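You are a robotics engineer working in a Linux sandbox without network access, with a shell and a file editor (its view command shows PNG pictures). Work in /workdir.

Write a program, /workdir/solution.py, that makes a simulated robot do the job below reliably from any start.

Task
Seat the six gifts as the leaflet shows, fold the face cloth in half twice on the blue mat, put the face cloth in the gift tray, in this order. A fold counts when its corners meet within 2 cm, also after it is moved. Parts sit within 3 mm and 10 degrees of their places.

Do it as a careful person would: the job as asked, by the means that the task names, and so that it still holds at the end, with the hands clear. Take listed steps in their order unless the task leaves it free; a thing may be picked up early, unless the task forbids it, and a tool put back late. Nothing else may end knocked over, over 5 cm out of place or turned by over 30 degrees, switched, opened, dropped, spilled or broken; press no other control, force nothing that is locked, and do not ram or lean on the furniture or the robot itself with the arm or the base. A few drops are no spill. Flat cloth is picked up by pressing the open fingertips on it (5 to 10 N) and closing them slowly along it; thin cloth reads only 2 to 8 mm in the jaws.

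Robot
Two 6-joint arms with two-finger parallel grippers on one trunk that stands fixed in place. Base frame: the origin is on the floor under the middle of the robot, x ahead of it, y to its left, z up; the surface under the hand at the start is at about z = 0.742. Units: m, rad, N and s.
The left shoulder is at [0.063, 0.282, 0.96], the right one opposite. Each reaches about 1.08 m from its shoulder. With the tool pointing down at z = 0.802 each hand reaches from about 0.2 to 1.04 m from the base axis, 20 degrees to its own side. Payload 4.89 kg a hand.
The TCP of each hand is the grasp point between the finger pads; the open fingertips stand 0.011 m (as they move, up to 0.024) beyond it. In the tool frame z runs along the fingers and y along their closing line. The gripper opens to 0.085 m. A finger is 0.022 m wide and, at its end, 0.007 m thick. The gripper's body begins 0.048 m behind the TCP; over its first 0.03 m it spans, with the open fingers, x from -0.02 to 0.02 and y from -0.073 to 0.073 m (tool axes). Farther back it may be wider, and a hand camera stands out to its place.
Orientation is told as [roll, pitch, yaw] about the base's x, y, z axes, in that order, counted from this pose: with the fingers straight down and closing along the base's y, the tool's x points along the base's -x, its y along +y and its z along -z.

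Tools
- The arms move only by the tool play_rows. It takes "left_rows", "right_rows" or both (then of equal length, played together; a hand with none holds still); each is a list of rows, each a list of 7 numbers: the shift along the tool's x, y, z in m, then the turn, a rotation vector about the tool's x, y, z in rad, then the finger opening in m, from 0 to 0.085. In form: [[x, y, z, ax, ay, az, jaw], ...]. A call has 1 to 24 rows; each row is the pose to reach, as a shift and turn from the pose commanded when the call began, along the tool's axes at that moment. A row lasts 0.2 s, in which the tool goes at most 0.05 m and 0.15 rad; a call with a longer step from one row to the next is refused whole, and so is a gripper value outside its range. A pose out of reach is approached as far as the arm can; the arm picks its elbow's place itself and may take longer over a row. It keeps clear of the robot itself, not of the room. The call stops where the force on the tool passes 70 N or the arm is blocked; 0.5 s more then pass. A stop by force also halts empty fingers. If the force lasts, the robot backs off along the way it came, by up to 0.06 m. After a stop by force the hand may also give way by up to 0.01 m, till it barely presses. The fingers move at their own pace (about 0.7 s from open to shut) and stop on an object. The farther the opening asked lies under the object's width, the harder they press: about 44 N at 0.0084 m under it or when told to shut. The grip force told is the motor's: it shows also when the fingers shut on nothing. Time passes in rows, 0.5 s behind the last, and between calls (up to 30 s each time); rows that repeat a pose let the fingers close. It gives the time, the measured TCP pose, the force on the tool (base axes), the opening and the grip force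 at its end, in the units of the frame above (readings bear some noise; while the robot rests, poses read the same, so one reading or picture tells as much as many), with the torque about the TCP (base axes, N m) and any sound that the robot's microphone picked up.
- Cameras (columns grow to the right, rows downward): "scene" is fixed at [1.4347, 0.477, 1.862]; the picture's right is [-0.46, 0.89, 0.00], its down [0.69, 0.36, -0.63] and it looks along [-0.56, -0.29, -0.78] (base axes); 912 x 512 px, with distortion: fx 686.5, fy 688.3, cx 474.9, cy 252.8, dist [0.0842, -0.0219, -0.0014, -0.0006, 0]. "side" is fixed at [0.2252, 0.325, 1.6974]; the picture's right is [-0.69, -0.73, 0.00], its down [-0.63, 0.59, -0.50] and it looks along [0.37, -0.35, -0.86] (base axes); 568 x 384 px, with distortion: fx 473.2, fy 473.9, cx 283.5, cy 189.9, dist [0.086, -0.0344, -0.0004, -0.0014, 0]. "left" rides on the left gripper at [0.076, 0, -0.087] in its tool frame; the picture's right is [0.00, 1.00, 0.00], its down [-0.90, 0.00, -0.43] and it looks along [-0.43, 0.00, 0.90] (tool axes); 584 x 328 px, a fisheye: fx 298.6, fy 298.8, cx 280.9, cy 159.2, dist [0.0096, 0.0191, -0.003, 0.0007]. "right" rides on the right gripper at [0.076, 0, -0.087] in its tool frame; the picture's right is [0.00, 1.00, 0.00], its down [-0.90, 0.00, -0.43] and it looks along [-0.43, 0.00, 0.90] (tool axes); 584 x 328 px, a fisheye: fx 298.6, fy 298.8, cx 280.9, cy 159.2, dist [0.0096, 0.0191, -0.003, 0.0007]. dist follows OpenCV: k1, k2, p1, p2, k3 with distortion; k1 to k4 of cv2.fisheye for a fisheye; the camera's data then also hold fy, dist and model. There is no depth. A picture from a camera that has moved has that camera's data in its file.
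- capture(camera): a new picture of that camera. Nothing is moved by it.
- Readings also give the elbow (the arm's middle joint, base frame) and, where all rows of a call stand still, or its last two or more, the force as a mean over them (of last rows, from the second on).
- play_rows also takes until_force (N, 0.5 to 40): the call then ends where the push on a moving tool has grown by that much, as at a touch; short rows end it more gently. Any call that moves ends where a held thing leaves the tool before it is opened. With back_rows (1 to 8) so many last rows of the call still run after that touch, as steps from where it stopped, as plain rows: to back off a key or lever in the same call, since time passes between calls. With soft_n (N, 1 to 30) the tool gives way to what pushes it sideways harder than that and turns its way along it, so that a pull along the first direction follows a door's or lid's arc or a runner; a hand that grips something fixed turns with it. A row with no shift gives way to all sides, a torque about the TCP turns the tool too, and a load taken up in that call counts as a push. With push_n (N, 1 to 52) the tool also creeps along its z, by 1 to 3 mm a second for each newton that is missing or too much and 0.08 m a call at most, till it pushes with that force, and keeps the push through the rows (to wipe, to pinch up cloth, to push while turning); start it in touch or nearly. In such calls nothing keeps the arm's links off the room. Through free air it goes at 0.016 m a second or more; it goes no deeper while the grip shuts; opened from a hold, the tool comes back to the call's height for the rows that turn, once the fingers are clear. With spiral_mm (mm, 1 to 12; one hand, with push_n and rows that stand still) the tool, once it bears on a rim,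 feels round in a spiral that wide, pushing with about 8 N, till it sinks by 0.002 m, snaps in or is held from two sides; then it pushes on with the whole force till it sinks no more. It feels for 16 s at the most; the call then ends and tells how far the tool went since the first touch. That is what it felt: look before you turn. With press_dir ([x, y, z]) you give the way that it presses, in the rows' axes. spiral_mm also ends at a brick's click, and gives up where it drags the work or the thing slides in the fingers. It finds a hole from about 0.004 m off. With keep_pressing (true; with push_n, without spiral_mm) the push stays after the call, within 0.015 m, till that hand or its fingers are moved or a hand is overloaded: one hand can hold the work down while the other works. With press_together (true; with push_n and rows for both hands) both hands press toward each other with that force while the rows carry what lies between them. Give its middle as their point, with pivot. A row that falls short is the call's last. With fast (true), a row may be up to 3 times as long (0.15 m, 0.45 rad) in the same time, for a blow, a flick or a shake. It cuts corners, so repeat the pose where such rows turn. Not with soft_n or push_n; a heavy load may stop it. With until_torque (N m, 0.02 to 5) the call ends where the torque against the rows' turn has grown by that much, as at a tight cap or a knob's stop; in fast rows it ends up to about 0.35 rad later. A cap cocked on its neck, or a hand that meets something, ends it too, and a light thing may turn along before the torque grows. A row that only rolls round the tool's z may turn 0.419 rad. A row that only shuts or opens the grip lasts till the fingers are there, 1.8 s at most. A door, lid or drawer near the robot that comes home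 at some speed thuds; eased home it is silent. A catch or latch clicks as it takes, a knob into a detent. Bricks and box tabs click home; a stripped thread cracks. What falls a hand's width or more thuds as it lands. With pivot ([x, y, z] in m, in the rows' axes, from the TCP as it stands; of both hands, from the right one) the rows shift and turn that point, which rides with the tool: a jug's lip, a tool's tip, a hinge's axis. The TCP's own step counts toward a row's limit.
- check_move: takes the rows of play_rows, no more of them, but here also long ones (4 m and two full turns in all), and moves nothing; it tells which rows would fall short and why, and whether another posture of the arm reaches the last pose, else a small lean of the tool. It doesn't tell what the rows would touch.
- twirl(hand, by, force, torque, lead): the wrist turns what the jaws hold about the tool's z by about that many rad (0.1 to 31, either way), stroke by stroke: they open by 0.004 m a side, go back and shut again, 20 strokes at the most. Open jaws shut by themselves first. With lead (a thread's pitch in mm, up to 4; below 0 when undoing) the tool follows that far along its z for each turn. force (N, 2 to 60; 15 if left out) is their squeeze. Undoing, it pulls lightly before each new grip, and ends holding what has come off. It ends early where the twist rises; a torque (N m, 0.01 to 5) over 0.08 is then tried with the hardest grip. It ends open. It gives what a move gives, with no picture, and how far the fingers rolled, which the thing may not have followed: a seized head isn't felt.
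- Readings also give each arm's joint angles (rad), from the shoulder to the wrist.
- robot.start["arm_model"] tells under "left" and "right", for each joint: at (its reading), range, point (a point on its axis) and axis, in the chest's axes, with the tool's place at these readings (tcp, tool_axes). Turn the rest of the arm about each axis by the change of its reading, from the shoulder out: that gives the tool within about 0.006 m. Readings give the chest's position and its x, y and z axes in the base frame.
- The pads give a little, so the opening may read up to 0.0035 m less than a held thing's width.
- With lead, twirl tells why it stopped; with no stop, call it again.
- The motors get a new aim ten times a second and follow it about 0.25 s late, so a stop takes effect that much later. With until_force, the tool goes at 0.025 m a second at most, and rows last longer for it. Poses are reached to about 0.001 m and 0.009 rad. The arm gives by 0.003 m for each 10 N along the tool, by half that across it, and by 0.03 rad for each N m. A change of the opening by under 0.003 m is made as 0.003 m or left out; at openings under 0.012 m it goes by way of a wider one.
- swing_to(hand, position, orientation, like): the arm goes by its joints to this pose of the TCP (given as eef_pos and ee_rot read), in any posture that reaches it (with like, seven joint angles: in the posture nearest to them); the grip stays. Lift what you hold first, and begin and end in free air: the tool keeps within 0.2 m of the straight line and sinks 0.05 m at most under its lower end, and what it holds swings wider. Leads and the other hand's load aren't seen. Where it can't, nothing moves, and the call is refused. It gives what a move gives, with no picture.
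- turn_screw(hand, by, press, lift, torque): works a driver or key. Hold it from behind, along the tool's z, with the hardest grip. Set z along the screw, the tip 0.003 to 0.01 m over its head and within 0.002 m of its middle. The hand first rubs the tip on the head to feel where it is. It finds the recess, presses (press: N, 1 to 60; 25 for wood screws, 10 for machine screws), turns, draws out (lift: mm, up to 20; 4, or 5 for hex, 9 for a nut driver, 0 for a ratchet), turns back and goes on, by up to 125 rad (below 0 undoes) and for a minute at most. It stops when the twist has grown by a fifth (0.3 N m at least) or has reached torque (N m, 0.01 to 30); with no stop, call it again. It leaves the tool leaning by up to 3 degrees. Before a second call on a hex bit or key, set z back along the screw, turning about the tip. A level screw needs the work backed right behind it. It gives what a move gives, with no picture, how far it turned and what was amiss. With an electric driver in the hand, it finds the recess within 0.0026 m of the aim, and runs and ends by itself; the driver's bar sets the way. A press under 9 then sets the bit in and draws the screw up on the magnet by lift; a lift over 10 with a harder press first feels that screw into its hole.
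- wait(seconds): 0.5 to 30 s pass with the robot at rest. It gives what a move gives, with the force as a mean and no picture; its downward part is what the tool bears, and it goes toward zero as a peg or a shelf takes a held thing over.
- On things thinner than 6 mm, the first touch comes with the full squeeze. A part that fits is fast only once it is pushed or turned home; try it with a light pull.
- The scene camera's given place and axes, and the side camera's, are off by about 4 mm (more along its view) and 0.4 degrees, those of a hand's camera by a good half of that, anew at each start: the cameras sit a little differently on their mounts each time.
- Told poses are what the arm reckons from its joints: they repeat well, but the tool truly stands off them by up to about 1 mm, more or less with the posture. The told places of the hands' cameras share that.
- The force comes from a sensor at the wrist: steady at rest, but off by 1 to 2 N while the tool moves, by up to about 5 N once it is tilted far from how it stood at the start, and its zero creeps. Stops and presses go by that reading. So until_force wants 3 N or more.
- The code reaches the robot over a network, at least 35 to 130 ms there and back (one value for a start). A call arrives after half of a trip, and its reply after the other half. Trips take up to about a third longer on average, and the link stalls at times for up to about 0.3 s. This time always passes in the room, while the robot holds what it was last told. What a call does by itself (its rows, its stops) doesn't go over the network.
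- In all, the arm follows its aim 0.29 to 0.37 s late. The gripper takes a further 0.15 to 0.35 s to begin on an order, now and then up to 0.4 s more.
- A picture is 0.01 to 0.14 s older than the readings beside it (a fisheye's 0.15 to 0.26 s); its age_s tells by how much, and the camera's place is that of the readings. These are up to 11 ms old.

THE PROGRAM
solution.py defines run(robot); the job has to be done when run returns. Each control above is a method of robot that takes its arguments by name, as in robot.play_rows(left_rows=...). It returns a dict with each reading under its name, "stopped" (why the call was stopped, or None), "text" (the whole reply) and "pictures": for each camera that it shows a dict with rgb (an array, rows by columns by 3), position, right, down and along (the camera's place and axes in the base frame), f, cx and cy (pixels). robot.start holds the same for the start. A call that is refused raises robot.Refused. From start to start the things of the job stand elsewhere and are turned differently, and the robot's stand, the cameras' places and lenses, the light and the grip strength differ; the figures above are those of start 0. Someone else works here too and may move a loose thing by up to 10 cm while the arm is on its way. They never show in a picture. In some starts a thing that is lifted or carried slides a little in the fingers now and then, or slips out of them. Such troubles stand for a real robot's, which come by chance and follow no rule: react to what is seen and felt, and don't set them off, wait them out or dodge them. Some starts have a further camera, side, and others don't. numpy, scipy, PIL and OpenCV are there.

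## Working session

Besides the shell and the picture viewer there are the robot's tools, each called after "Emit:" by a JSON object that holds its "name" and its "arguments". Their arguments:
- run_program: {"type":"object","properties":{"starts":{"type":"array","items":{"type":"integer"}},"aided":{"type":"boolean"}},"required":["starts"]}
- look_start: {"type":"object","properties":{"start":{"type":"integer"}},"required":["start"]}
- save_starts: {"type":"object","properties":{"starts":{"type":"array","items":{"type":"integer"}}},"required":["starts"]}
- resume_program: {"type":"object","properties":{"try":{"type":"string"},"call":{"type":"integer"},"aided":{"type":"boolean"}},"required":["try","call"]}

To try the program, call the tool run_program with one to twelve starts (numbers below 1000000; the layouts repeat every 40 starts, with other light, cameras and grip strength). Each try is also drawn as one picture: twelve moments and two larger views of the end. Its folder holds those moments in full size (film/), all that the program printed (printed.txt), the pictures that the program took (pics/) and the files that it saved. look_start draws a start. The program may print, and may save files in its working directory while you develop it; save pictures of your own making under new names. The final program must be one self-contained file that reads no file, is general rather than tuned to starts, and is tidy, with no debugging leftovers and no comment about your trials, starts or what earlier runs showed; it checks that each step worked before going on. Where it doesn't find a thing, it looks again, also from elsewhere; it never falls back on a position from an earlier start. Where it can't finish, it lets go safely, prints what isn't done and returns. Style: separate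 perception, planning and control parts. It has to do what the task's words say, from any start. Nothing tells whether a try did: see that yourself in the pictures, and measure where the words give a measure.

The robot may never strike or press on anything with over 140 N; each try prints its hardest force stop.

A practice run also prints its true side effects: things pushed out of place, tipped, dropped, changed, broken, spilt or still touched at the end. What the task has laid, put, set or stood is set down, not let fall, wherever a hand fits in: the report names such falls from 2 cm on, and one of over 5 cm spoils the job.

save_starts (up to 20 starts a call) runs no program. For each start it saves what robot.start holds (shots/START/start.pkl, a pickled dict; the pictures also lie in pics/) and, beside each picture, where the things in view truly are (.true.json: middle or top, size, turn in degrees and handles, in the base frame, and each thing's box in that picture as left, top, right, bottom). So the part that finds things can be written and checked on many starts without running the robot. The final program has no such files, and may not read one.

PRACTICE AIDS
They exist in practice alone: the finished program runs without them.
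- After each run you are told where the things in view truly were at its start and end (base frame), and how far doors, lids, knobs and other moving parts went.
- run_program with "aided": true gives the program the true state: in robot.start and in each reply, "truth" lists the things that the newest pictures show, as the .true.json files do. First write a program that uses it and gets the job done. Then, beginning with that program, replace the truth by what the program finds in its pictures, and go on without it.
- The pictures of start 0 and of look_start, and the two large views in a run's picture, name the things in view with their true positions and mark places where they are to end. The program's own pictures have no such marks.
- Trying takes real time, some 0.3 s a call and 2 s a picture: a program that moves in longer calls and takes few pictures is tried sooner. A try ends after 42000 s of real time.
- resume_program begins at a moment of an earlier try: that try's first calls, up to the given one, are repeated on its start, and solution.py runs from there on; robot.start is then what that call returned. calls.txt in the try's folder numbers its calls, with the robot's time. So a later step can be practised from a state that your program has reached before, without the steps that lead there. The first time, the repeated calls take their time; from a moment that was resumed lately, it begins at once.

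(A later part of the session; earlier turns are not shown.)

```bash
cd /workdir && cat src/60_control.py
```

```text
# ======================================================================================
# Control
# ======================================================================================

ALL_YAWS = np.radians(np.arange(-180, 180, 30))


class Setback(Exception):
    """A move did not go as planned; the step has to look again and start over."""


class Slip(Setback):
    """A held thing has left the fingers."""


def persist(arms, step, tries, failure):
    """Do a step, letting go and starting it over after each setback."""
    last = None
    for _ in range(tries):
        try:
            return step()
        except Setback as setback:
            last = setback
            arms.let_go()
    raise Unfinished(f"{failure} ({last})")


class Arms:
    """Moves the two hands and keeps their latest readings."""

    def __init__(self, robot, bench):
        self.robot, self.bench, self.readings = robot, bench, robot.start
        self.openings = {hand: min(OPEN, max(0.0, self.width(hand))) for hand in HANDS}

    def width(self, hand):
        return self.readings[hand + "_width"]

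    def holds(self, hand):
        return self.readings[hand + "_grip_force"] > 3 and self.width(hand) > 0.002

    def force(self, hand):
        return np.array(self.readings[hand + "_ft_force"])

    def pose(self, hand):
        roll, pitch, yaw = self.readings[hand + "_ee_rot"]
        return Pose(np.array(self.readings[hand + "_eef_pos"]), tool_axes(yaw, pitch, roll),
                    self.openings[hand])

    def poses(self):
        return {hand: self.pose(hand) for hand in HANDS}

    def is_at(self, hand, goal):
        now = self.pose(hand)
        return norm(now.position - goal.position) < 0.012 and turn_between(now, goal) < 0.08

    def play(self, paths, **options):
        """Play one pose a row for each hand; tells whether a touch that was asked for ended it."""
        for first in range(0, len(next(iter(paths.values()))), 24):
            rows = {}
            for hand, path in paths.items():
                now = self.pose(hand)
                rows[hand + "_rows"] = [np.concatenate([
                    (pose.position - now.position) @ now.axes,
                    Rotation.from_matrix(now.axes.T @ pose.axes).as_rotvec(),
                    [np.clip(pose.opening, 0, OPEN)]]).tolist() for pose in path[first:first + 24]]
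            try:
                self.readings = self.robot.play_rows(**rows, **options)
            except self.robot.Refused as refusal:
                raise Setback(f"a move was refused: {refusal}") from refusal
            self.openings.update({hand: rows[hand + "_rows"][-1][6] for hand in paths})
            stopped = self.readings["stopped"]
            if stopped and ("spiral_mm" in options or "as was asked" in stopped):
                return True
            if stopped:
                raise (Slip if "left the tool" in stopped else Setback)(stopped)
        if "out of reach" in self.readings["text"] and not all(self.is_at(h, p[-1]) for h, p in paths.items()):
            raise Setback("a hand fell short")
        return False

    def follow(self, ways, step=0.04, turn=0.13, **options):
        """Lead the hands together along straight lines through their poses."""
        paths = {hand: [self.pose(hand)] for hand in ways}
        for goals in zip(*ways.values()):
            count, excess = 1, np.inf
            while excess > 1:
                share = np.linspace(0, 1, count + 1)
                legs = [sweep(hand, paths[hand][-1], goal, share) for hand, goal in zip(ways, goals)]
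                excess = max(max(norm(a.position - b.position) / step, turn_between(a, b) / turn)
                             for leg in legs for a, b in zip(leg, leg[1:]))
                count = max(count + 1, int(count * excess))
            for hand, leg in zip(ways, legs):
                paths[hand] += leg[1:]
        return self.play({hand: path[1:] + path[-1:] for hand, path in paths.items()}, **options)

    def move(self, hand, *way, **options):
        return self.follow({hand: way}, **options)

    def grip(self, hand, opening):
        """Open or shut the fingers and wait until they are there or hold something."""
        for _ in range(3):
            before = self.width(hand)
            self.play({hand: [self.pose(hand)._replace(opening=opening)] * 2})
            if abs(self.width(hand) - opening) < 0.002 or abs(self.width(hand) - before) < 0.0005:
                return

    def rise(self, hand, z):
        """Lift the fingertips to at least a height, drawing the arm in if it is at full stretch."""
        now = self.pose(hand)
        if tips(now)[2] < z - 0.005:
            goal = shifted(now, UP * (z - tips(now)[2]))
            lacking = max(0.0, 0.01 - posture(hand, goal).slack)
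            self.move(hand, shifted(goal, lacking * unit(ARM_BASE[hand] - goal.position)))

    def travel(self, hand, goal):
        """Go to a pose through free air, sending the other arm to rest if it is in the way."""
        other = HANDS[hand == "left"]
        if self._try_route(hand, goal):
            return
        for resting, stage in ((other, 0), (hand, 0), (other, 0), (other, 1), (other, 2)):
            if self._try_route(resting, rest_pose(resting, stage)) and self._try_route(hand, goal):
                return
        raise Setback(f"the {hand} arm has no free way")

    def clear_way(self, hand, way):
        """Send the other arm to rest if it stands near these poses."""
        other, arms = HANDS[hand == "left"], [posture(hand, pose) for pose in way]

        def gap():
            beside = posture(other, self.pose(other))
            return min(arm_gap(arm, beside) for arm in arms)

        for stage in range(len(REST_PLACES)):
            if gap() < 0.04:
                self._try_route(other, rest_pose(other, stage))
        if gap() < 0.01:
            raise Setback(f"the {other} arm is in the way")

    def clear_view(self, hand, target):
        """Send the other arm to rest if it may hide what this hand is to look at."""
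        other = HANDS[hand == "left"]
        if norm((posture(other, self.pose(other)).centres - target)[:, :2]).min() < 0.28:
            self._try_route(other, rest_pose(other))

    def _try_route(self, hand, goal):
        other = HANDS[hand == "left"]
        beside = posture(other, self.pose(other))
        way = (arm_gap(posture(hand, goal), beside) > 0.01
               and self.bench.route(hand, self.pose(hand), goal, beside))
        if way:
            with suppress(Setback):
                self.move(hand, *way)
        return self.is_at(hand, goal)

    def let_go(self):
        """Set down whatever the hands hold, open them and lift them clear."""
        for hand in HANDS:
            for step in (self._lower, self._open, lambda h: self.rise(h, TABLE + 0.11)):
                with suppress(Setback):
                    step(hand)

    def _lower(self, hand):
        if self.holds(hand):
            now = self.pose(hand)
            self.move(hand, shifted(now, UP * min(0.0, TABLE + 0.012 - tips(now)[2])),
                      step=0.005, until_force=5)

    def _open(self, hand):
        self.grip(hand, np.clip(self.width(hand) + 0.007, 0.03, OPEN))

    def rest(self, hand):
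        if norm(self.pose(hand).position - rest_pose(hand).position) > 0.02:
            self.travel(hand, rest_pose(hand))


class Eyes:
    """Takes pictures, moving a hand where that is needed, and keeps the bench up to date."""

    def __init__(self, robot, arms, bench):
        self.robot, self.arms, self.bench = robot, arms, bench
        self.fixed = [name for name in robot.start["pictures"] if name not in HANDS] or ["scene"]
        self.balances, self.mounts = {}, {}

    def view(self, camera, picture=None):
        if picture is None:
            time.sleep(0.3)  # pictures lag, so the arm has to have been still for a moment
            picture = self.robot.capture(camera=camera)["pictures"][camera]
        view = View(picture, self.balances.get(camera), self.mounts.get(camera),
                    self.arms.width(camera) if camera in HANDS else None)
        self.balances[camera] = view.balance
        return view

    def look_at(self, target, distance, hands=HANDS, yaws=ALL_YAWS, raised=0.0):
        plan = plan_look(self.bench, hands, target, distance, yaws, raised, self.arms.poses())
        if plan is None:
            return None
        try:
            self.arms.travel(*plan)
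        except Setback:
            return None
        return self.view(plan[0])

    def look_around(self):
        """Views of the mat from one place after another."""
        for camera in self.fixed:
            yield self.view(camera)
        for spot in ((0, 0), (-0.22, 0), (0.22, 0), (-0.1, 0.15), (-0.1, -0.15)):
            view = self.look_at(at_height(to_world(self.bench.mat, spot), TABLE), 0.42)
            if view:
                yield view

    def survey(self):
        """Find the mat, the leaflet and the tray; gives the views that were used."""
        bench = self.bench
        views = [self.view(*item) for item in self.robot.start["pictures"].items()]
        bench.mat = find_mat(views) if views else None
        if bench.mat is None:
            for hand in HANDS:
                self.arms.rise(hand, rest_pose(hand).position[2])
                views.append(self.view(hand))
                self.arms.rest(hand)
            views += [self.view(camera) for camera in self.fixed]
            bench.mat = find_mat(views)
        if bench.mat is None:
            raise Unfinished("the blue mat was not found")
        for hand in HANDS:
            self.arms.rise(hand, TABLE + LEAFLET_HEIGHT + 0.04)
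        overview = self.look_at(at_height(bench.mat, TABLE), 0.46)
        views += [overview] if overview else []
        bench.leaflet_sides = (leaflet_side(views, bench.mat),)
        self.find_tray(views)
        return views

    def find_tray(self, views=(), may_move=True):
        mat, earlier = self.bench.mat, self.bench.tray if self.mounts else None
        found = [find_tray(view, mat, earlier) for view in views]
        further = (find_tray(view, mat, earlier) for view in (self.look_around() if may_move else ()))
        for score, pose in itertools.chain(sorted(found, key=lambda f: -f[0]), further):
            if score > 0.4:
                self.bench.tray = pose
                return
        raise Setback("the gift tray was not found")

    def track_tray(self, view):
        """Update the tray from a close view; tells whether it could be measured exactly."""
        bench = self.bench
        pose = measure_tray(view, bench.tray)
        if pose is None:
            pose = measure_tray(view, find_tray(view, bench.mat, bench.tray if self.mounts else None)[1])
        if pose is not None:
            bench.tray = pose
        return pose is not None

    def view_insert(self, hands, turn, distance):
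        """A view of the insert from one side, in which the tray has been measured."""
        target = at_height(to_world(self.bench.tray, box(*INSERT).mean(0)), INSERT_TOP)
        yaws = heading(target - ARM_BASE[hands[0]]) + turn + np.array([-0.3, 0.0, 0.3])
        view = self.look_at(target, distance, hands, yaws)
        if view and not self.track_tray(view):
            self.find_tray()
            raise Setback("the tray is not where it was")
        return view

    def views_of_insert(self, hand, sides):
        views = []
        for turn, distance in sides:
            before = self.bench.tray
            view = self.view_insert([hand], turn, distance)
            if views and norm(before[:2] - self.bench.tray[:2]) > (0.004 if hand in self.mounts else 0.016):
                raise Setback("the tray has moved")
            views += [view] if view else []
        return views

    def calibrate(self, hand):
        """Find how a hand's camera sits on its mount, from views of the insert from all sides."""
        views = self.views_of_insert(hand, ((0.0, 0.3), (-1.7, 0.2), (1.7, 0.2)))
        self.mounts[hand] = np.zeros(6)
        if len(views) > 1:
            shots = [shot for view in views for shot in tray_shots(view, self.bench.tray)]
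            self.bench.tray, self.mounts[hand], _ = fit_edges(
                shots, self.bench.tray, (0.014, 0.006, 0.002), fit_mount=True)

    def check_gifts(self):
        """Look at the insert from two sides and keep as seated only the gifts that show so."""
        hand = min(self.mounts or HANDS, key=lambda h: norm(ARM_BASE[h][:2] - self.bench.tray[:2]))
        views = self.views_of_insert(hand, ((-1.2, 0.2), (1.2, 0.2)))
        views += self.views_of_insert(hand, ((0.0, 0.2),)) if len(views) < 2 else []
        self.bench.seated = {gift for gift in GIFTS if sits_in(views, gift, self.bench.pocket(gift))}
        for gift in self.bench.seated:
            self.bench.loose.pop(gift, None)

    def find_gift(self, gift, views=()):
        chart = Chart(self.bench.mat, MAT + (0.16, 0.04), 0.002)
        found = [spot_gift(view, gift, chart, self.bench.tray) for view in views]
        further = (spot_gift(view, gift, chart, self.bench.tray) for view in self.look_around())
        while not found or max(f[0] for f in found) < (0.55 if gift.period else 0.72):
            sighting = next(further, None)
            if sighting is None:
                break
            found.append(sighting)
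        score, spot = max(found, key=lambda f: f[0])
        if score < 0.3:
            raise Unfinished(f"the {gift.name} was not found")
        self.bench.loose[gift] = spot

    def find_cloth(self, z=TABLE + 0.004, distance=0.48):
        """The cloth, its outline taken to be at a height, from a hand's view that shows all of it."""
        bench = self.bench
        guesses = [bench.cloth.mean(0)] if len(bench.cloth) else []
        guesses += [to_world(bench.mat, (x, 0)) for x in (0.0, 0.2, -0.2)]
        cloth = None
        for count in range(5):
            target = at_height(guesses[0], z)
            hands = sorted(HANDS, key=lambda h: (h not in self.mounts, norm(ARM_BASE[h] - target)))
            for hand in hands[::-1] if count == 3 else hands:
                self.arms.clear_view(hand, target)
                view = self.look_at(target, distance + 0.03 * min(count, 2), [hand], raised=0.14)
                if view:
                    break
            shown = view or self.view(self.fixed[0])
            outline, whole = cloth_outline(shown, bench.mat, z)
            if outline is None:
                guesses.append(guesses.pop(0))
                continue
            bench.cloth, guesses[0] = outline[::10], outline.mean(0)
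            cloth = describe_cloth(shown, outline, z)
            if whole and view:
                break
        if cloth is None:
            raise Unfinished("the face cloth was not found")
        return cloth

    def find_folded(self, expected, layers):
        """The folded cloth and its corners, in the order of those expected."""
        cloth = self.find_cloth(TABLE + 0.004 * layers, 0.36)
        quad = fitted_quad(cloth.outline, expected)
        if quad is None:
            raise Setback("a fold went wrong")
        return cloth, quad

    def hems_at(self, quad, k, layers):
        """The hems at one corner of the cloth, measured from straight above."""
        corner = at_height(quad[k], TABLE + 0.005 * layers)
        inward = heading(unit(quad[k - 1] - quad[k]) + unit(quad[k - 3] - quad[k]))
        targets = corner + at_height(turned([(-0.015, -0.015), (0.055, 0), (0, 0.055)], inward - np.pi / 4))
        home = unit(min((base - corner for base in ARM_BASE.values()), key=norm)[:2])
        for height, aside in ((0.155, 0.0), (0.2, 0.0), (0.18, 0.04), (0.2, 0.09)):
            plan = plan_peer(self.bench, targets, corner + at_height(aside * home, height), self.arms.poses())
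            if plan:
                self.arms.travel(*plan)
                hems = measure_corner(self.view(plan[0]), corner, inward)
                if hems:
                    return hems
        raise Setback("a corner of the face cloth could not be measured")

    def gift_near(self, view, gift, point, span=0.24):
        """The exact spot of a gift that lies near a point in a close view, or None."""
        score, spot = spot_gift(view, gift, Chart((*point[:2], 0.0), (span, span), 0.0015),
                                self.bench.tray)
        return measure_gift(view, gift, spot) if score > 0.45 else None


class GiftPacker:
    """Seats the gifts in the insert, one after the other."""

    def __init__(self, arms, eyes, bench):
        self.arms, self.eyes, self.bench = arms, eyes, bench

    def seat_all(self):
        for _ in range(3):
            for gift in GIFTS:
                if gift not in self.bench.seated:
                    persist(self.arms, lambda: self.seat(gift), 7, f"the {gift.name} is not seated")
            persist(self.arms, self.eyes.check_gifts, 3, "the gifts could not be checked")
            if len(self.bench.seated) == len(GIFTS):
                return
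        raise Unfinished("not seated: " + ", ".join(g.name for g in GIFTS if g not in self.bench.seated))

    def seat(self, gift):
        if gift not in self.bench.loose:
            self.eyes.find_gift(gift)
        for _ in range(3):
            plan, stage = self.approach(gift)
            origin = self.bench.loose[gift]
            hang = self.pick_up(gift, plan)
            if stage is None:
                return self.insert(gift, plan, hang, origin)
            self.put_aside(gift, plan, hang, stage)
        raise Setback(f"the {gift.name} cannot be brought to its pocket")

    def plan(self, gift):
        """A transfer to the pocket, or else to a stage; one askew on the tray goes by a stage."""
        bench, now, favoured = self.bench, self.arms.poses(), self.eyes.mounts
        spot = bench.loose[gift]
        plan = plan_transfer(bench, gift, spot, bench.pocket(gift), now, favoured)
        if plan and spot.foot <= TRAY_FLOOR:
            return plan, None
        stage = plan_staging(bench, gift, spot, now, favoured)
        if stage is None:
            del bench.loose[gift]
            raise Setback(f"no hand can take the {gift.name}")
        return plan_transfer(bench, gift, spot, stage, now, favoured), stage

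    def approach(self, gift):
        """Hover over a gift until a close view shows it right under the hand."""
        for _ in range(4):
            plan, stage = self.plan(gift)
            if plan.hand not in self.eyes.mounts:
                self.eyes.calibrate(plan.hand)
            expected = self.bench.loose.pop(gift)
            grasp = gift_grasp(gift, expected, plan.yaw, plan.pitch)
            self.arms.travel(plan.hand, shifted(grasp, UP * HOVER)._replace(
                opening=min(OPEN, grasp.opening + plan.spread)))
            spot = self.eyes.gift_near(self.eyes.view(plan.hand), gift, expected.pose)
            if spot is None:
                raise Setback(f"the {gift.name} is not where it was")
            twist = wrap(spot.pose[2] - expected.pose[2], gift.period) if gift.period else 0.0
            spot.pose[2] = expected.pose[2] + twist
            self.bench.loose[gift] = spot
            if norm(spot.pose[:2] - expected.pose[:2]) < 0.008 and abs(twist) < 0.12:
                return plan, stage
        raise Setback(f"the {gift.name} could not be measured")

    def pick_up(self, gift, plan):
        """Grip a gift; gives how far its foot hangs below the TCP."""
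        arms, hand, spot = self.arms, plan.hand, self.bench.loose.pop(gift)
        grasp = gift_grasp(gift, spot, plan.yaw, plan.pitch)
        spread = grasp._replace(opening=arms.openings[hand])
        arms.move(hand, shifted(spread, UP * 0.028))
        if arms.move(hand, spread, step=0.005, until_force=8):
            raise Setback("a finger met something")
        arms.grip(hand, grasp.opening - 0.0055)
        if not arms.holds(hand) or arms.width(hand) > grasp.opening + 0.003:
            raise Setback(f"the {gift.name} is not in the fingers")
        return arms.pose(hand).position[2] - spot.foot

    def held_at(self, gift, plan, hang, goal):
        """The hand's pose that has the held gift standing at a spot."""
        end = gift_grasp(gift, goal, plan.yaw + plan.turn, plan.pitch)
        return Pose(at_height(end.position, goal.foot + hang), end.axes, self.arms.openings[plan.hand])

    def carry(self, gift, plan, hang, goal):
        arms, hand, end = self.arms, plan.hand, self.held_at(gift, plan, hang, goal)
        if self.bench.margin(hand, end) < -0.005:
            raise Setback("the place is out of this hand's reach")
        way = carry_way(self.bench, gift, hand, arms.pose(hand), end, hang)
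        arms.clear_way(hand, way)
        arms.move(hand, *way, step=0.016, turn=0.1)

    def lower(self, hand, end):
        """Go down until the held gift touches; gives how far above the end pose that was."""
        arms = self.arms
        above = shifted(end, UP * (arms.pose(hand).position[2] - end.position[2]))
        arms.move(hand, above, shifted(end, UP * min(0.02, above.position[2] - end.position[2])), step=0.012)
        arms.move(hand, shifted(end, -UP * 0.01), step=0.002, until_force=5)
        return arms.pose(hand).position[2] - end.position[2]

    def release(self, hand):
        self.arms.grip(hand, self.arms.width(hand) + 0.007)
        self.arms.move(hand, shifted(self.arms.pose(hand), UP * HOVER))

    def put_aside(self, gift, plan, hang, spot):
        self.carry(gift, plan, hang, spot)
        self.lower(plan.hand, self.held_at(gift, plan, hang, spot))
        self.release(plan.hand)
        self.bench.loose[gift] = spot

    def insert(self, gift, plan, hang, origin):
        """Set the held gift into its pocket, and see that it sits there."""
        arms, hand = self.arms, plan.hand
        try:
            self.hover(gift, plan, hang)
        except Setback:
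            if arms.holds(hand):
                self.put_aside(gift, plan._replace(turn=0.0), hang, origin)
                self.eyes.find_tray()
            raise
        if self.lower(hand, self.held_at(gift, plan, hang, self.bench.pocket(gift))) > 0.0065:
            arms.play({hand: [arms.pose(hand)] * 3}, push_n=7, spiral_mm=4)
        self.release(hand)
        arms.grip(hand, OPEN)
        view = self.eyes.view(hand)
        self.eyes.track_tray(view)
        if not sits_in([view], gift, self.bench.pocket(gift)):
            spot = self.eyes.gift_near(view, gift, self.bench.pocket(gift).pose)
            self.bench.loose.update({gift: spot} if spot else {})
            raise Setback(f"the {gift.name} did not go into its pocket")
        self.bench.seated.add(gift)

    def hover(self, gift, plan, hang):
        """Carry the gift on until a close view shows its pocket right under it."""
        for _ in range(4):
            aim = self.bench.pocket(gift)
            self.carry(gift, plan, hang, aim)
            if not self.eyes.track_tray(self.eyes.view(plan.hand)):
                self.eyes.find_tray([self.eyes.view(camera) for camera in self.eyes.fixed], False)
            elif norm(self.bench.pocket(gift).pose[:2] - aim.pose[:2]) < 0.008:
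                return
        raise Setback("the pocket could not be measured")
```

```bash
cd /workdir && cat src/25_see_cloth.py src/40_plan.py
```

```text
# A corner: where it is, the heading of its bisector, half its angle, how likely it is one of the
# cloth's own, and whether it shows as a right angle that lies flat on top.
Corner = namedtuple("Corner", "point inward half likeness flat")
# The cloth's outline, the outline's convex corners, and all corners that may be the cloth's own.
Cloth = namedtuple("Cloth", "outline tips corners")
# At a folded corner: where the outermost hems meet, where those of the top layer meet, and a
# point farther along each of the outermost.
Hems = namedtuple("Hems", "outer top farther")


def cloth_outline(view, mat, z=TABLE + 0.004):
    """The cloth's outline, counterclockwise in steps of 1 mm, and whether all of it is in view."""
    chart = Chart(mat, MAT + 0.36, 0.0015)
    layer = chart.draw(view, ("pink", "seen"), z)
    pink = cv2.GaussianBlur(layer["pink"], (0, 0), 1.0) > 0.5
    labels, count = ndimage.label(pink)
    near = box_distance(mat, MAT, chart.points) < 0
    sizes = np.bincount(labels[near & pink], minlength=count + 1) * chart.cell ** 2
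    if sizes.max() < 0.001:
        return None, False
    blob = np.uint8(labels == sizes.argmax())
    whole = layer["seen"][cv2.dilate(blob, np.ones((7, 7), np.uint8)) > 0].min() > 0.5
    contour = max(cv2.findContours(blob, cv2.RETR_EXTERNAL, cv2.CHAIN_APPROX_NONE)[0], key=len)
    ring = ndimage.gaussian_filter1d(chart.place(contour[::-1, 0]), 1.2, axis=0, mode="wrap")
    ring = np.vstack([ring, ring[:1]])
    way = np.concatenate([[0], np.cumsum(norm(np.diff(ring, axis=0)))])
    return np.stack([np.interp(np.arange(0, way[-1], 0.001), way, c) for c in ring.T], 1), whole


def outline_tips(outline):
    """The outline's convex corners, each where the straight bits on its two sides meet."""
    back, ahead = (unit(np.roll(outline, k, 0) - outline) for k in (18, -18))
    angles = np.arctan2((leftward(ahead) * back).sum(1), (ahead * back).sum(1)) % (2 * np.pi)
    found = []
    for k in np.nonzero((angles == ndimage.minimum_filter1d(angles, 31, mode="wrap")) & (angles < 2.3))[0]:
        a, b = (outline[(k + side * np.arange(6, 34)) % len(outline)] for side in (-1, 1))
        ways = [unit(bit[14:].mean(0) - bit[:14].mean(0)) for bit in (a, b)]
        run = np.linalg.lstsq(np.stack([ways[0], -ways[1]], 1), b.mean(0) - a.mean(0), rcond=None)[0][0]
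        point = a.mean(0) + run * ways[0]
        angle = np.arccos(np.clip(unit(a[24] - outline[k]) @ unit(b[24] - outline[k]), -1, 1))
        found.append(Corner(point if norm(outline - point).min() < 0.006 else outline[k],
                            heading(a[24] + b[24] - 2 * outline[k]), angle / 2,
                            np.interp(angle, (1, 2), (0.9, 0.35)), False))
    return found


def top_corners(view, outline, z):
    """Right angles between two straight hems, each of which is brighter than what lies under it."""
    low, high = outline.min(0), outline.max(0)
    chart = Chart((*(low + high) / 2, 0.0), high - low + 0.03, 0.0015)
    pixels = view.project(at_height(chart.points, z))
    shade = cv2.GaussianBlur(sample(view.shade(), pixels), (0, 0), 0.7)
    pink, cells = sample(view.mask("pink"), pixels), chart.cells(chart.points)
    rough = np.maximum(np.tanh(ndimage.gaussian_gradient_magnitude(shade, 1.1) / 0.024) ** 2, 1 - pink)
    ray, inside = box(0.006, 0.055, -0.0008, 0.0008), box(0.008, 0.035, 0.008, 0.035)
    angles, leaving, arriving, smooth = np.radians(np.arange(0, 360, 5)), [], [], []
    for angle in angles:
        inward = leftward(direction(angle))
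        under, hem, deep = (sample(shade, cells + k * inward) for k in (-2, 2, 7))
        step = np.maximum(np.tanh((hem - under) / 0.05), 1 - sample(pink, cells - 2 * inward))
        ramp = (deep - hem) / np.clip(np.abs(hem - under) / 2, 0.03, 0.1)
        edge = np.float32(step * sample(pink, cells + 3 * inward) / (1 + ramp ** 2))
        leaving.append(chart.cover(edge, ray, angle) / area(ray))
        arriving.append(chart.cover(edge, ray, angle + np.pi) / area(ray))
        smooth.append(1 - 0.7 * chart.cover(np.float32(rough), inside, angle) / area(inside))
    second = np.max([np.roll(arriving, 18 + k, 0) * (1 - 0.02 * k * k) for k in range(-3, 4)], 0)
    scores = np.sqrt(np.abs(np.array(leaving) * second)) * smooth
    best = scores.max(0)
    peaks = (best == ndimage.maximum_filter(best, 21)) & (best > 0.68)
    return [Corner(point, angle + np.pi / 4, np.pi / 4, np.interp(score, (0.66, 0.95), (0, 0.9)), True)
            for point, angle, score in zip(chart.points[peaks], angles[scores.argmax(0)[peaks]], best[peaks])]


def describe_cloth(view, outline, z):
    ends, corners = outline_tips(outline), top_corners(view, outline, z + 0.004)
    for tip in ends:
        same = [k for k, corner in enumerate(corners) if norm(corner.point - tip.point) < 0.012]
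        for k in same:
            corners[k] = corners[k]._replace(likeness=max(corners[k].likeness, tip.likeness))
        corners += [] if same else [tip]
    return Cloth(outline, ends, corners)


def open_square(cloth):
    """The four corners, counterclockwise, if the cloth lies open with none turned in; else None."""
    quads = [np.array([tip.point for tip in four]) for four in itertools.combinations(cloth.tips, 4)]
    quad = max(quads, key=area, default=None)
    if quad is None or area(cloth.outline) < 0.9 * CLOTH ** 2:
        return None
    sides, diagonals = norm(quad - np.roll(quad, 1, 0)), norm(quad[:2] - quad[2:])
    return quad if np.abs(sides - CLOTH).max() < 0.025 and np.ptp(diagonals) < 0.05 else None


def unevenness(outline, quad):
    """How far an open cloth is from a smooth square: by its sides, its diagonals or dents in its hems."""
    ends = np.roll(quad, -1, 0)
    dents = ((outline[:, None] - quad) * leftward(unit(ends - quad))).sum(-1).min(1)
    dents -= ndimage.median_filter(dents, 81, mode="wrap")
    return max(CLOTH + 0.004 - norm(ends - quad).min(), np.ptp(norm(quad[:2] - quad[2:])) / 2, 2.5 * dents.max())


def fitted_quad(outline, expected):
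    """The four corners of a folded cloth in the order of those expected, or None if its shape differs."""
    rough = cv2.boxPoints(cv2.minAreaRect(np.float32(outline)))
    rough = rough[norm((expected - expected.mean(0))[:, None] - (rough - rough.mean(0))).argmin(1)]
    lines = []
    for a, b in zip(rough, np.roll(rough, -1, 0)):
        along, across = to_local(np.array([*(a + b) / 2, heading(b - a)]), outline).T
        near = outline[(np.abs(along) < 0.4 * norm(b - a)) & (np.abs(across) < 0.03)]
        if len(near) < 40:
            return None
        line = cv2.fitLine(np.float32(near), cv2.DIST_L1, 0, 1e-4, 1e-3).ravel()
        lines.append([*leftward(line[:2]), -leftward(line[:2]) @ line[2:]])
    crossings = np.cross(np.roll(lines, 1, 0), lines)
    quad = crossings[:, :2] / crossings[:, 2:]
    lengths = [norm(corners[:, None] - corners) for corners in (quad, expected)]
    return quad if np.abs(lengths[0] - lengths[1]).max() < 0.035 else None


def hem_line(view, image, corner, along, across, runs, depths, least):
    """A point and the way of the innermost edge across which an image rises by at least so much a mm."""
    slopes, steps = np.linspace(-0.35, 0.35, 15), np.arange(*depths, 0.0004)
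    ways = along + slopes[:, None] * across
    middles = corner[:2] + np.mean(runs) * along + steps[:, None] * across
    points = middles + (np.linspace(-0.5, 0.5, 30)[:, None, None] * np.ptp(runs) * ways)[:, :, None]
    values = sample(image, view.project(at_height(points, corner[2])).reshape(-1, len(steps), 2))
    rise = ndimage.gaussian_filter1d(values.reshape(points.shape[:-1]), 1.3, order=1) / 0.4
    rise = np.abs(np.median(rise, 0))
    peaks, _ = find_peaks(rise.max(0), prominence=min(least, 0.6 * rise.max()))
    return (middles[peaks[-1]], unit(ways[rise[:, peaks[-1]].argmax()])) if len(peaks) else None


def measure_corner(view, corner, inward):
    """The hems at a corner of the folded cloth, from a view straight above it; or None."""
    sides = direction(inward + np.array([-1, 1]) * np.pi / 4)

    def meeting(image, near, *window):
        lines = [hem_line(view, image, at_height(near, corner[2]), *ways, *window) for ways in (sides, sides[::-1])]
        if not all(lines):
            return near, None
        (a, a_way), (b, b_way) = lines
        return a + a_way * (leftward(b_way) @ (b - a)) / (leftward(b_way) @ a_way), np.array([a, b])

    pink, shade = cv2.GaussianBlur(view.mask("pink"), (0, 0), 1.0), view.shade()
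    rough, hems = meeting(pink, corner, (0.03, 0.06), (-0.025, 0.025), np.inf)
    if hems is None or sample(view.clear, view.project(at_height(hems, corner[2]))[None]).min() < 1:
        return None
    outer, _ = meeting(pink, rough, (0.005, 0.027), (-0.007, 0.007), np.inf)
    edges = shade + 0.3 * pink
    top, _ = meeting(edges, outer, (0.03, 0.055), (-0.01, 0.04), 0.018)
    top, _ = meeting(edges, top, (0.004, 0.024), (-0.006, 0.006), 0.018)
    return Hems(outer, top, hems)


def lies_as_before(view, outline, point):
    """Whether, around a point, a close view shows cloth just where the outline has it."""
    chart = Chart((*point[:2], 0.0), (0.2, 0.2), 0.002)
    layer = chart.draw(view, ("pink", "seen"), TABLE + 0.004)
    inside = cv2.fillPoly(np.zeros(layer["pink"].shape, np.uint8), [np.int32(chart.cells(outline) + 0.5)], 1)
    depth = np.maximum(ndimage.distance_transform_edt(inside), ndimage.distance_transform_edt(1 - inside))
    wrong = (depth * chart.cell > 0.016) & (layer["seen"] > 0.5) & ((layer["pink"] > 0.5) != inside)
    return wrong.sum() * chart.cell ** 2 < 0.0015


# ======================================================================================
# Planning
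# ======================================================================================

# A pose of a tool: the TCP's position, the tool's axes as columns, and the finger opening.
Pose = namedtuple("Pose", "position axes opening")

OPEN = 0.085
CAMERA_PLACE = np.array([0.076, 0.0, -0.087])
CAMERA_AXES = np.array([[0.0, 1.0, 0.0], [-0.9024, 0.0, -0.431], [-0.431, 0.0, 0.9024]])
SIDE = {"left": 1, "right": -1}
ARM_BASE = {hand: np.array([0.06, 0.42 * side, 0.96]) for hand, side in SIDE.items()}
UPPER_ARM, FOREARM, WRIST_OFFSET, WRIST_LINK, TOOL_LENGTH = 0.425, 0.392, 0.134, 0.1, 0.242
ROLL_LIMIT = 2.98
UPPER_BALLS = 6
REST_PLACES = ((0.42, 0.42), (0.33, 0.58), (0.2, 0.7))

Posture = namedtuple("Posture", "slack roll centres radii")


def finger_reach(opening):
    """How far the fingertips stand beyond the TCP."""
    return np.sqrt(0.057 ** 2 - (opening / 2 - 0.0063) ** 2) - 0.033


def tool_axes(yaw, pitch=0.0, roll=0.0):
    """Unturned, the fingers point down, close along y and have the camera on their -x side."""
    return Rotation.from_euler("xyz", [roll, pitch, yaw]).as_matrix() * [-1, 1, -1]


def leaned(axes, toward, angle):
    """The same tool with its wrist tipped toward a level direction."""
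    return Rotation.from_rotvec([-toward[1] * angle, toward[0] * angle, 0]).as_matrix() @ axes


def tips_at(point, axes, opening):
    """The pose that has the middle between the fingertips at a point."""
    return Pose(np.asarray(point) - finger_reach(opening) * axes[:, 2], axes, opening)


def tips(pose):
    return pose.position + finger_reach(pose.opening) * pose.axes[:, 2]


def shifted(pose, shift):
    return pose._replace(position=pose.position + shift)


def camera_on(target, distance, yaw, pitch, raised):
    """The pose that shows a target in the hand's picture, raised by an angle over its middle."""
    axes, ray = tool_axes(yaw, pitch), np.cos(raised) * CAMERA_AXES[2] - np.sin(raised) * CAMERA_AXES[1]
    return Pose(target - axes @ (CAMERA_PLACE + distance * ray), axes, OPEN)


def rest_pose(hand, stage=0):
    """Where a hand waits; with each stage it is farther out of the other's way."""
    x, y = REST_PLACES[stage]
    return Pose(np.array([x, y * SIDE[hand], 1.2]), tool_axes(0.0), OPEN)


def cross(a, b):
    return np.array([a[1] * b[2] - a[2] * b[1], a[2] * b[0] - a[0] * b[2], a[0] * b[1] - a[1] * b[0]])


def wrist_frame(hand, position, along):
    """The wrist's centre, the normal of the arm's plane and the last link before the tool."""
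    centre = position - TOOL_LENGTH * along
    out = centre - ARM_BASE[hand]
    swing = heading(out) + SIDE[hand] * np.arcsin(min(1.0, WRIST_OFFSET / norm(out[:2])))
    normal = np.array([-np.sin(swing), np.cos(swing), 0.0])
    return centre, normal, unit(cross(along, normal))


def wrist_span(hand, pose):
    centre, normal, link = wrist_frame(hand, pose.position, pose.axes[:, 2])
    return norm(centre - WRIST_LINK * link + SIDE[hand] * WRIST_OFFSET * normal - ARM_BASE[hand])


def posture(hand, pose):
    """The arm's spare reach, its wrist roll, and balls that cover it from fingers to shoulder."""
    x, z = pose.axes[:, 0], pose.axes[:, 2]
    centre, normal, link = wrist_frame(hand, pose.position, z)
    bend = centre - WRIST_LINK * link
    wrist = bend + SIDE[hand] * WRIST_OFFSET * normal
    span, way = norm(wrist - ARM_BASE[hand]), unit(wrist - ARM_BASE[hand])
    ahead = np.clip((UPPER_ARM ** 2 - FOREARM ** 2 + span ** 2) / (2 * span), 0, UPPER_ARM)
    elbow = ARM_BASE[hand] + ahead * way + np.sqrt(UPPER_ARM ** 2 - ahead ** 2) * cross(way, normal)
    finger, knuckle = pose.opening / 2 + 0.005, 0.04 + pose.opening / 8
    gripper = np.array([[0, side * y, z] for y, z in ((finger, 0.005), (finger + 0.008, -0.028), (knuckle, -0.065))
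                        for side in (1, -1)] + [[0.085, 0, -0.105], [0, 0, -0.11], [0, 0, -0.175]])
    centres = np.vstack([pose.position + gripper @ pose.axes.T, centre, bend, (bend + wrist) / 2,
                         np.linspace(wrist, elbow, 8),
                         np.linspace(elbow, ARM_BASE[hand], UPPER_BALLS) - SIDE[hand] * WRIST_OFFSET * normal])
    radii = np.array([0.013] * 4 + [0.026, 0.026, 0.035, 0.045, 0.045, 0.058, 0.058, 0.045, 0.058]
                     + [0.045] * 6 + [0.07, 0.075] + [0.06] * (UPPER_BALLS - 1))
    roll = np.arctan2(cross(link, x) @ z, -link @ x)
    return Posture(min(UPPER_ARM + FOREARM - span, span - 0.17), roll, centres, radii)


def sweep(hand, start, goal, share):
    """A pose on the straight way between two, with the wrist rolling within its range."""
    rolls = [posture(hand, pose).roll for pose in (start, goal)]
    poses = []
    for t in share:
        position = start.position + t * (goal.position - start.position)
        z = unit((1 - t) * start.axes[:, 2] + t * goal.axes[:, 2])
        link, roll = wrist_frame(hand, position, z)[2], rolls[0] + t * (rolls[1] - rolls[0])
        x = np.sin(roll) * cross(z, link) - np.cos(roll) * link
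        poses.append(Pose(position, np.stack([x, cross(z, x), z], 1), goal.opening))
    return poses


def turn_between(a, b):
    return np.arccos(np.clip((np.trace(a.axes.T @ b.axes) - 1) / 2, -1, 1))


def arm_gap(a, b):
    return (norm(a.centres[:, None] - b.centres) - a.radii[:, None] - b.radii).min()


class Bench:
    """What is known of the things on the table."""

    def __init__(self):
        self.mat = self.tray = None
        self.leaflet_sides = (1, -1)
        self.loose = {}
        self.seated = set()
        self.cloth = np.zeros((0, 2))

    def pocket(self, gift):
        return Spot(np.array([*to_world(self.tray, gift.pocket), self.tray[2]]), POCKET_FLOOR)

    def things(self, points, but=None):
        """For each thing on the mat: how far the points are from it, and the height of its top."""
        found = [(box_distance(self.tray, TRAY, points), TRAY_RIM)]
        for gift, spot in {**self.loose, **{g: self.pocket(g) for g in self.seated}}.items():
            if gift is not but:
                found.append((box_distance(spot.pose, (gift.width, gift.length), points)
                              if gift.period else norm(points - spot.pose[:2]) - gift.width / 2,
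                              spot.foot + gift.height))
        if len(self.cloth):
            found.append((norm(points[:, None] - self.cloth).min(1) + 0.005, TABLE + 0.06))
        return found

    def room(self, arm):
        """How far an arm stays from the leaflet's side of the mat and, fingers aside, the table."""
        gaps = [(arm.centres[4:, 2] - arm.radii[4:]).min() - TABLE + 0.02]
        slope = unit([LEAFLET_DEPTH, LEAFLET_HEIGHT])
        for side in self.leaflet_sides:
            out = side * to_local(self.mat, arm.centres)[:, 1] - MAT[1] / 2
            from_top = np.stack([out - LEAFLET_DEPTH, arm.centres[:, 2] - TABLE - LEAFLET_HEIGHT], 1)
            distance = np.where(from_top[:, 0] > 0, from_top[:, 1], np.where(
                from_top @ slope > 0, norm(from_top), from_top @ leftward(slope)))
            gaps.append((distance - arm.radii)[:-UPPER_BALLS].min())
        return min(gaps)

    def tray_room(self, arm):
        """How far an arm stays from the tray with the gifts in it."""
        insert = np.array([*to_world(self.tray, box(*INSERT).mean(0)), self.tray[2]])
        walls = np.abs(box_distance(self.tray, TRAY - 0.004, arm.centres)) - 0.002
        gifts = box_distance(insert, np.ptp(box(*INSERT), axis=0), arm.centres)
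        return min((norm(np.maximum(np.stack([gaps, arm.centres[:, 2] - top], 1), 0)) - arm.radii).min()
                   for gaps, top in ((walls, TRAY_RIM), (gifts, TABLE + 0.062)))

    def margin(self, hand, pose, other=None):
        """The least of spare reach, spare wrist roll and spare room; a pose is good above zero."""
        arm = posture(hand, pose)
        spare = [arm.slack - 0.008, 0.1 * (ROLL_LIMIT - abs(arm.roll)), self.room(arm) - 0.015]
        return min(spare + ([arm_gap(arm, other) - 0.02] if other else []))

    def route(self, hand, start, goal, other):
        """Poses that lead through free air to the goal: straight, or else by a detour."""
        def least(way):
            return min(self.margin(hand, pose, other) for a, b in zip([start] + way, way)
                       for pose in sweep(hand, a, b, np.linspace(0.1, 1, 10)))

        def drawn_in(pose, z, pull, aside):
            shift = pull * unit((ARM_BASE[hand] - pose.position)[:2]) + (0, aside * SIDE[hand])
            position = at_height(pose.position[:2] + shift, max(z, pose.position[2]))
            return Pose(position, pose.axes, goal.opening)

        needed = min(0.0, self.margin(hand, start, other), self.margin(hand, goal, other)) - 0.002
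        ways = [[goal]]
        for aside, z, pull in itertools.product((0.0, 0.2), (0.95, 1.08, 1.15), (0.0, 0.08, 0.16)):
            first, last = (drawn_in(pose, z, pull, aside) for pose in (start, goal))
            ways += [[first, goal], [last, goal], [first, last, goal]]
        return next((way for way in ways if least(way) > needed), None)


def best_choice(choices, rate):
    rated = [(rate(choice), k) for k, choice in enumerate(choices)]
    return choices[max(rated)[1]] if rated and np.isfinite(max(rated)[0]) else None


def plan_look(bench, hands, target, distance, yaws, raised, now):
    """A hand and its pose to look at a point from as straight above as its reach allows."""
    def rate(choice):
        hand, pose, pitch = choice
        if bench.margin(hand, pose) < 0.005:
            return -np.inf
        travel = norm(pose.position - now[hand].position) + 0.05 * turn_between(pose, now[hand])
        return pitch - 0.5 * travel

    choices = [(hand, camera_on(target, distance, yaw, pitch, raised), pitch) for hand in hands
               for yaw in yaws for pitch in (0.15, 0.0, -0.15, -0.3, -0.5)]
    choice = best_choice(choices, rate)
    return choice and choice[:2]


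def plan_peer(bench, targets, place, now):
    """A hand and its pose that has its camera at a place and shows the targets clear of the fingers."""
    def rate(choice):
        hand, pose = choice
        x, y, _ = CAMERA_AXES @ pose.axes.T @ unit(targets - place).T
        off_centre = max(np.abs(x).max() / 0.65, np.abs(y + 0.17).max() / 0.27)
        if (off_centre > 1 or tips(pose)[2] < TABLE + 0.05 or bench.margin(hand, pose) < 0.003
                or bench.tray_room(posture(hand, pose)) < 0.008):
            return -np.inf
        return -norm(pose.position - now[hand].position) - 0.1 * turn_between(pose, now[hand]) - 0.3 * off_centre

    tools = [tool_axes(yaw, pitch) for yaw in np.arange(24) * np.pi / 12 for pitch in np.arange(-0.6, 0.7, 0.15)]
    return best_choice([(hand, Pose(place - axes @ CAMERA_PLACE, axes, OPEN)) for hand in HANDS for axes in tools], rate)


Transfer = namedtuple("Transfer", "hand yaw pitch turn spread")
HOVER = 0.085


def gift_grasp(gift, spot, yaw, pitch):
    """The tool's pose on a gift; yaw is counted from the gift's own."""
    depth = min(gift.height - 0.013, 0.018) - 0.008 * abs(np.sin(pitch))
    width = gift.width if abs(np.sin(yaw)) > 0.7 else gift.length
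    return tips_at(at_height(spot.pose, spot.foot + gift.height - depth),
                   tool_axes(spot.pose[2] + yaw, pitch), width)


def finger_room(bench, gift, grasp):
    """How much room the fingers have beside a gift that they hold."""
    spots = [(x, side * (grasp.opening / 2 + 0.009), 0) for x in (-0.012, 0, 0.012) for side in (1, -1)]
    points = (tips(grasp) + np.array(spots) @ grasp.axes.T)[:, :2]
    things = bench.things(points, but=gift)
    things[0] = (np.abs(things[0][0]), TRAY_RIM - 0.004)
    return min([0.02] + [gaps.min() for gaps, top in things if top > tips(grasp)[2]])


def plan_transfer(bench, gift, spot, goal, now, favoured):
    """How to take a gift from its spot to the goal with one hand, or None if no hand can."""
    quarters = np.pi / 2 * np.arange(4)
    turns = np.arange(0, 2 * np.pi, gift.period or np.pi / 6)
    yaws = quarters if gift.period else turns
    choices = []
    for pitches in ((0.0,), (-0.2, 0.2), (-0.4, 0.4), (-0.6,)):
        for hand, pitch in itertools.product(HANDS, pitches):
            def rate(place, yaw):
                grasp = gift_grasp(gift, place, yaw, pitch)
                margin = min(bench.margin(hand, shifted(grasp, UP * z)) for z in (0, HOVER))
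                return grasp, margin, finger_room(bench, gift, grasp)

            ends = [(yaw, *rate(goal, yaw)) for yaw in quarters]
            for yaw in yaws:
                grasp, margin, room = rate(spot, yaw)
                for end_yaw, end, end_margin, end_room in ends:
                    turn = end_yaw - yaw
                    if min(margin, end_margin) < 0 or np.abs(wrap(turns - turn)).min() > 0.01:
                        continue
                    if end_room < 0.002 or room < -0.002 or grasp.opening > OPEN - 0.008:
                        continue
                    score = (20 * min(margin, end_margin, 0.02) + 100 * min(room, 0.012)
                             + 60 * min(end_room, 0.008) - 30 * grasp.opening + (hand in favoured)
                             - 0.1 * (turn_between(now[hand], grasp) + turn_between(grasp, end)))
                    spread = np.clip(2 * room - 0.004, 0.008, 0.02)
                    choices.append((score, Transfer(hand, yaw, pitch, turn, spread)))
        if choices:
            return max(choices)[1]
    return None


def plan_staging(bench, gift, spot, now, favoured):
    """A free spot on the mat to which a gift can be taken, and from there to its pocket."""
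    points = Chart(bench.mat, MAT - 0.1, 0.04).points.reshape(-1, 2)
    free = np.min([gaps for gaps, _ in bench.things(points, but=gift)], 0) > gift.length / 2 + 0.03
    stretch = np.max([norm(points - ARM_BASE[hand][:2]) for hand in HANDS], 0)
    for point in points[free][np.argsort(stretch[free])][:24:3]:
        for turn in (0.0, 0.8, -0.8, 1.6, -1.6):
            stage = Spot(np.array([*point, spot.pose[2] + turn]), TABLE)
            if (plan_transfer(bench, gift, spot, stage, now, favoured)
                    and plan_transfer(bench, gift, stage, bench.pocket(gift), now, favoured)):
                return stage
    return None


def carry_way(bench, gift, hand, start, end, hang):
    """A way to above the end pose that keeps the gift's foot, hang below the TCP, just clear."""
    way = sweep(hand, start, end, np.linspace(0, 1, 2 + int(norm(end.position - start.position) / 0.03)))
    points = np.array([tips(pose)[:2] for pose in way])
    tops = np.max([np.where(gaps < gift.length / 2 + 0.045, top, TABLE)
                   for gaps, top in bench.things(points, but=gift)], 0)
    heights = np.maximum.accumulate(np.maximum(tops + 0.014 + hang, start.position[2]))
    return [Pose(at_height(pose.position, z), pose.axes, start.opening) for pose, z in zip(way, heights)]
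```

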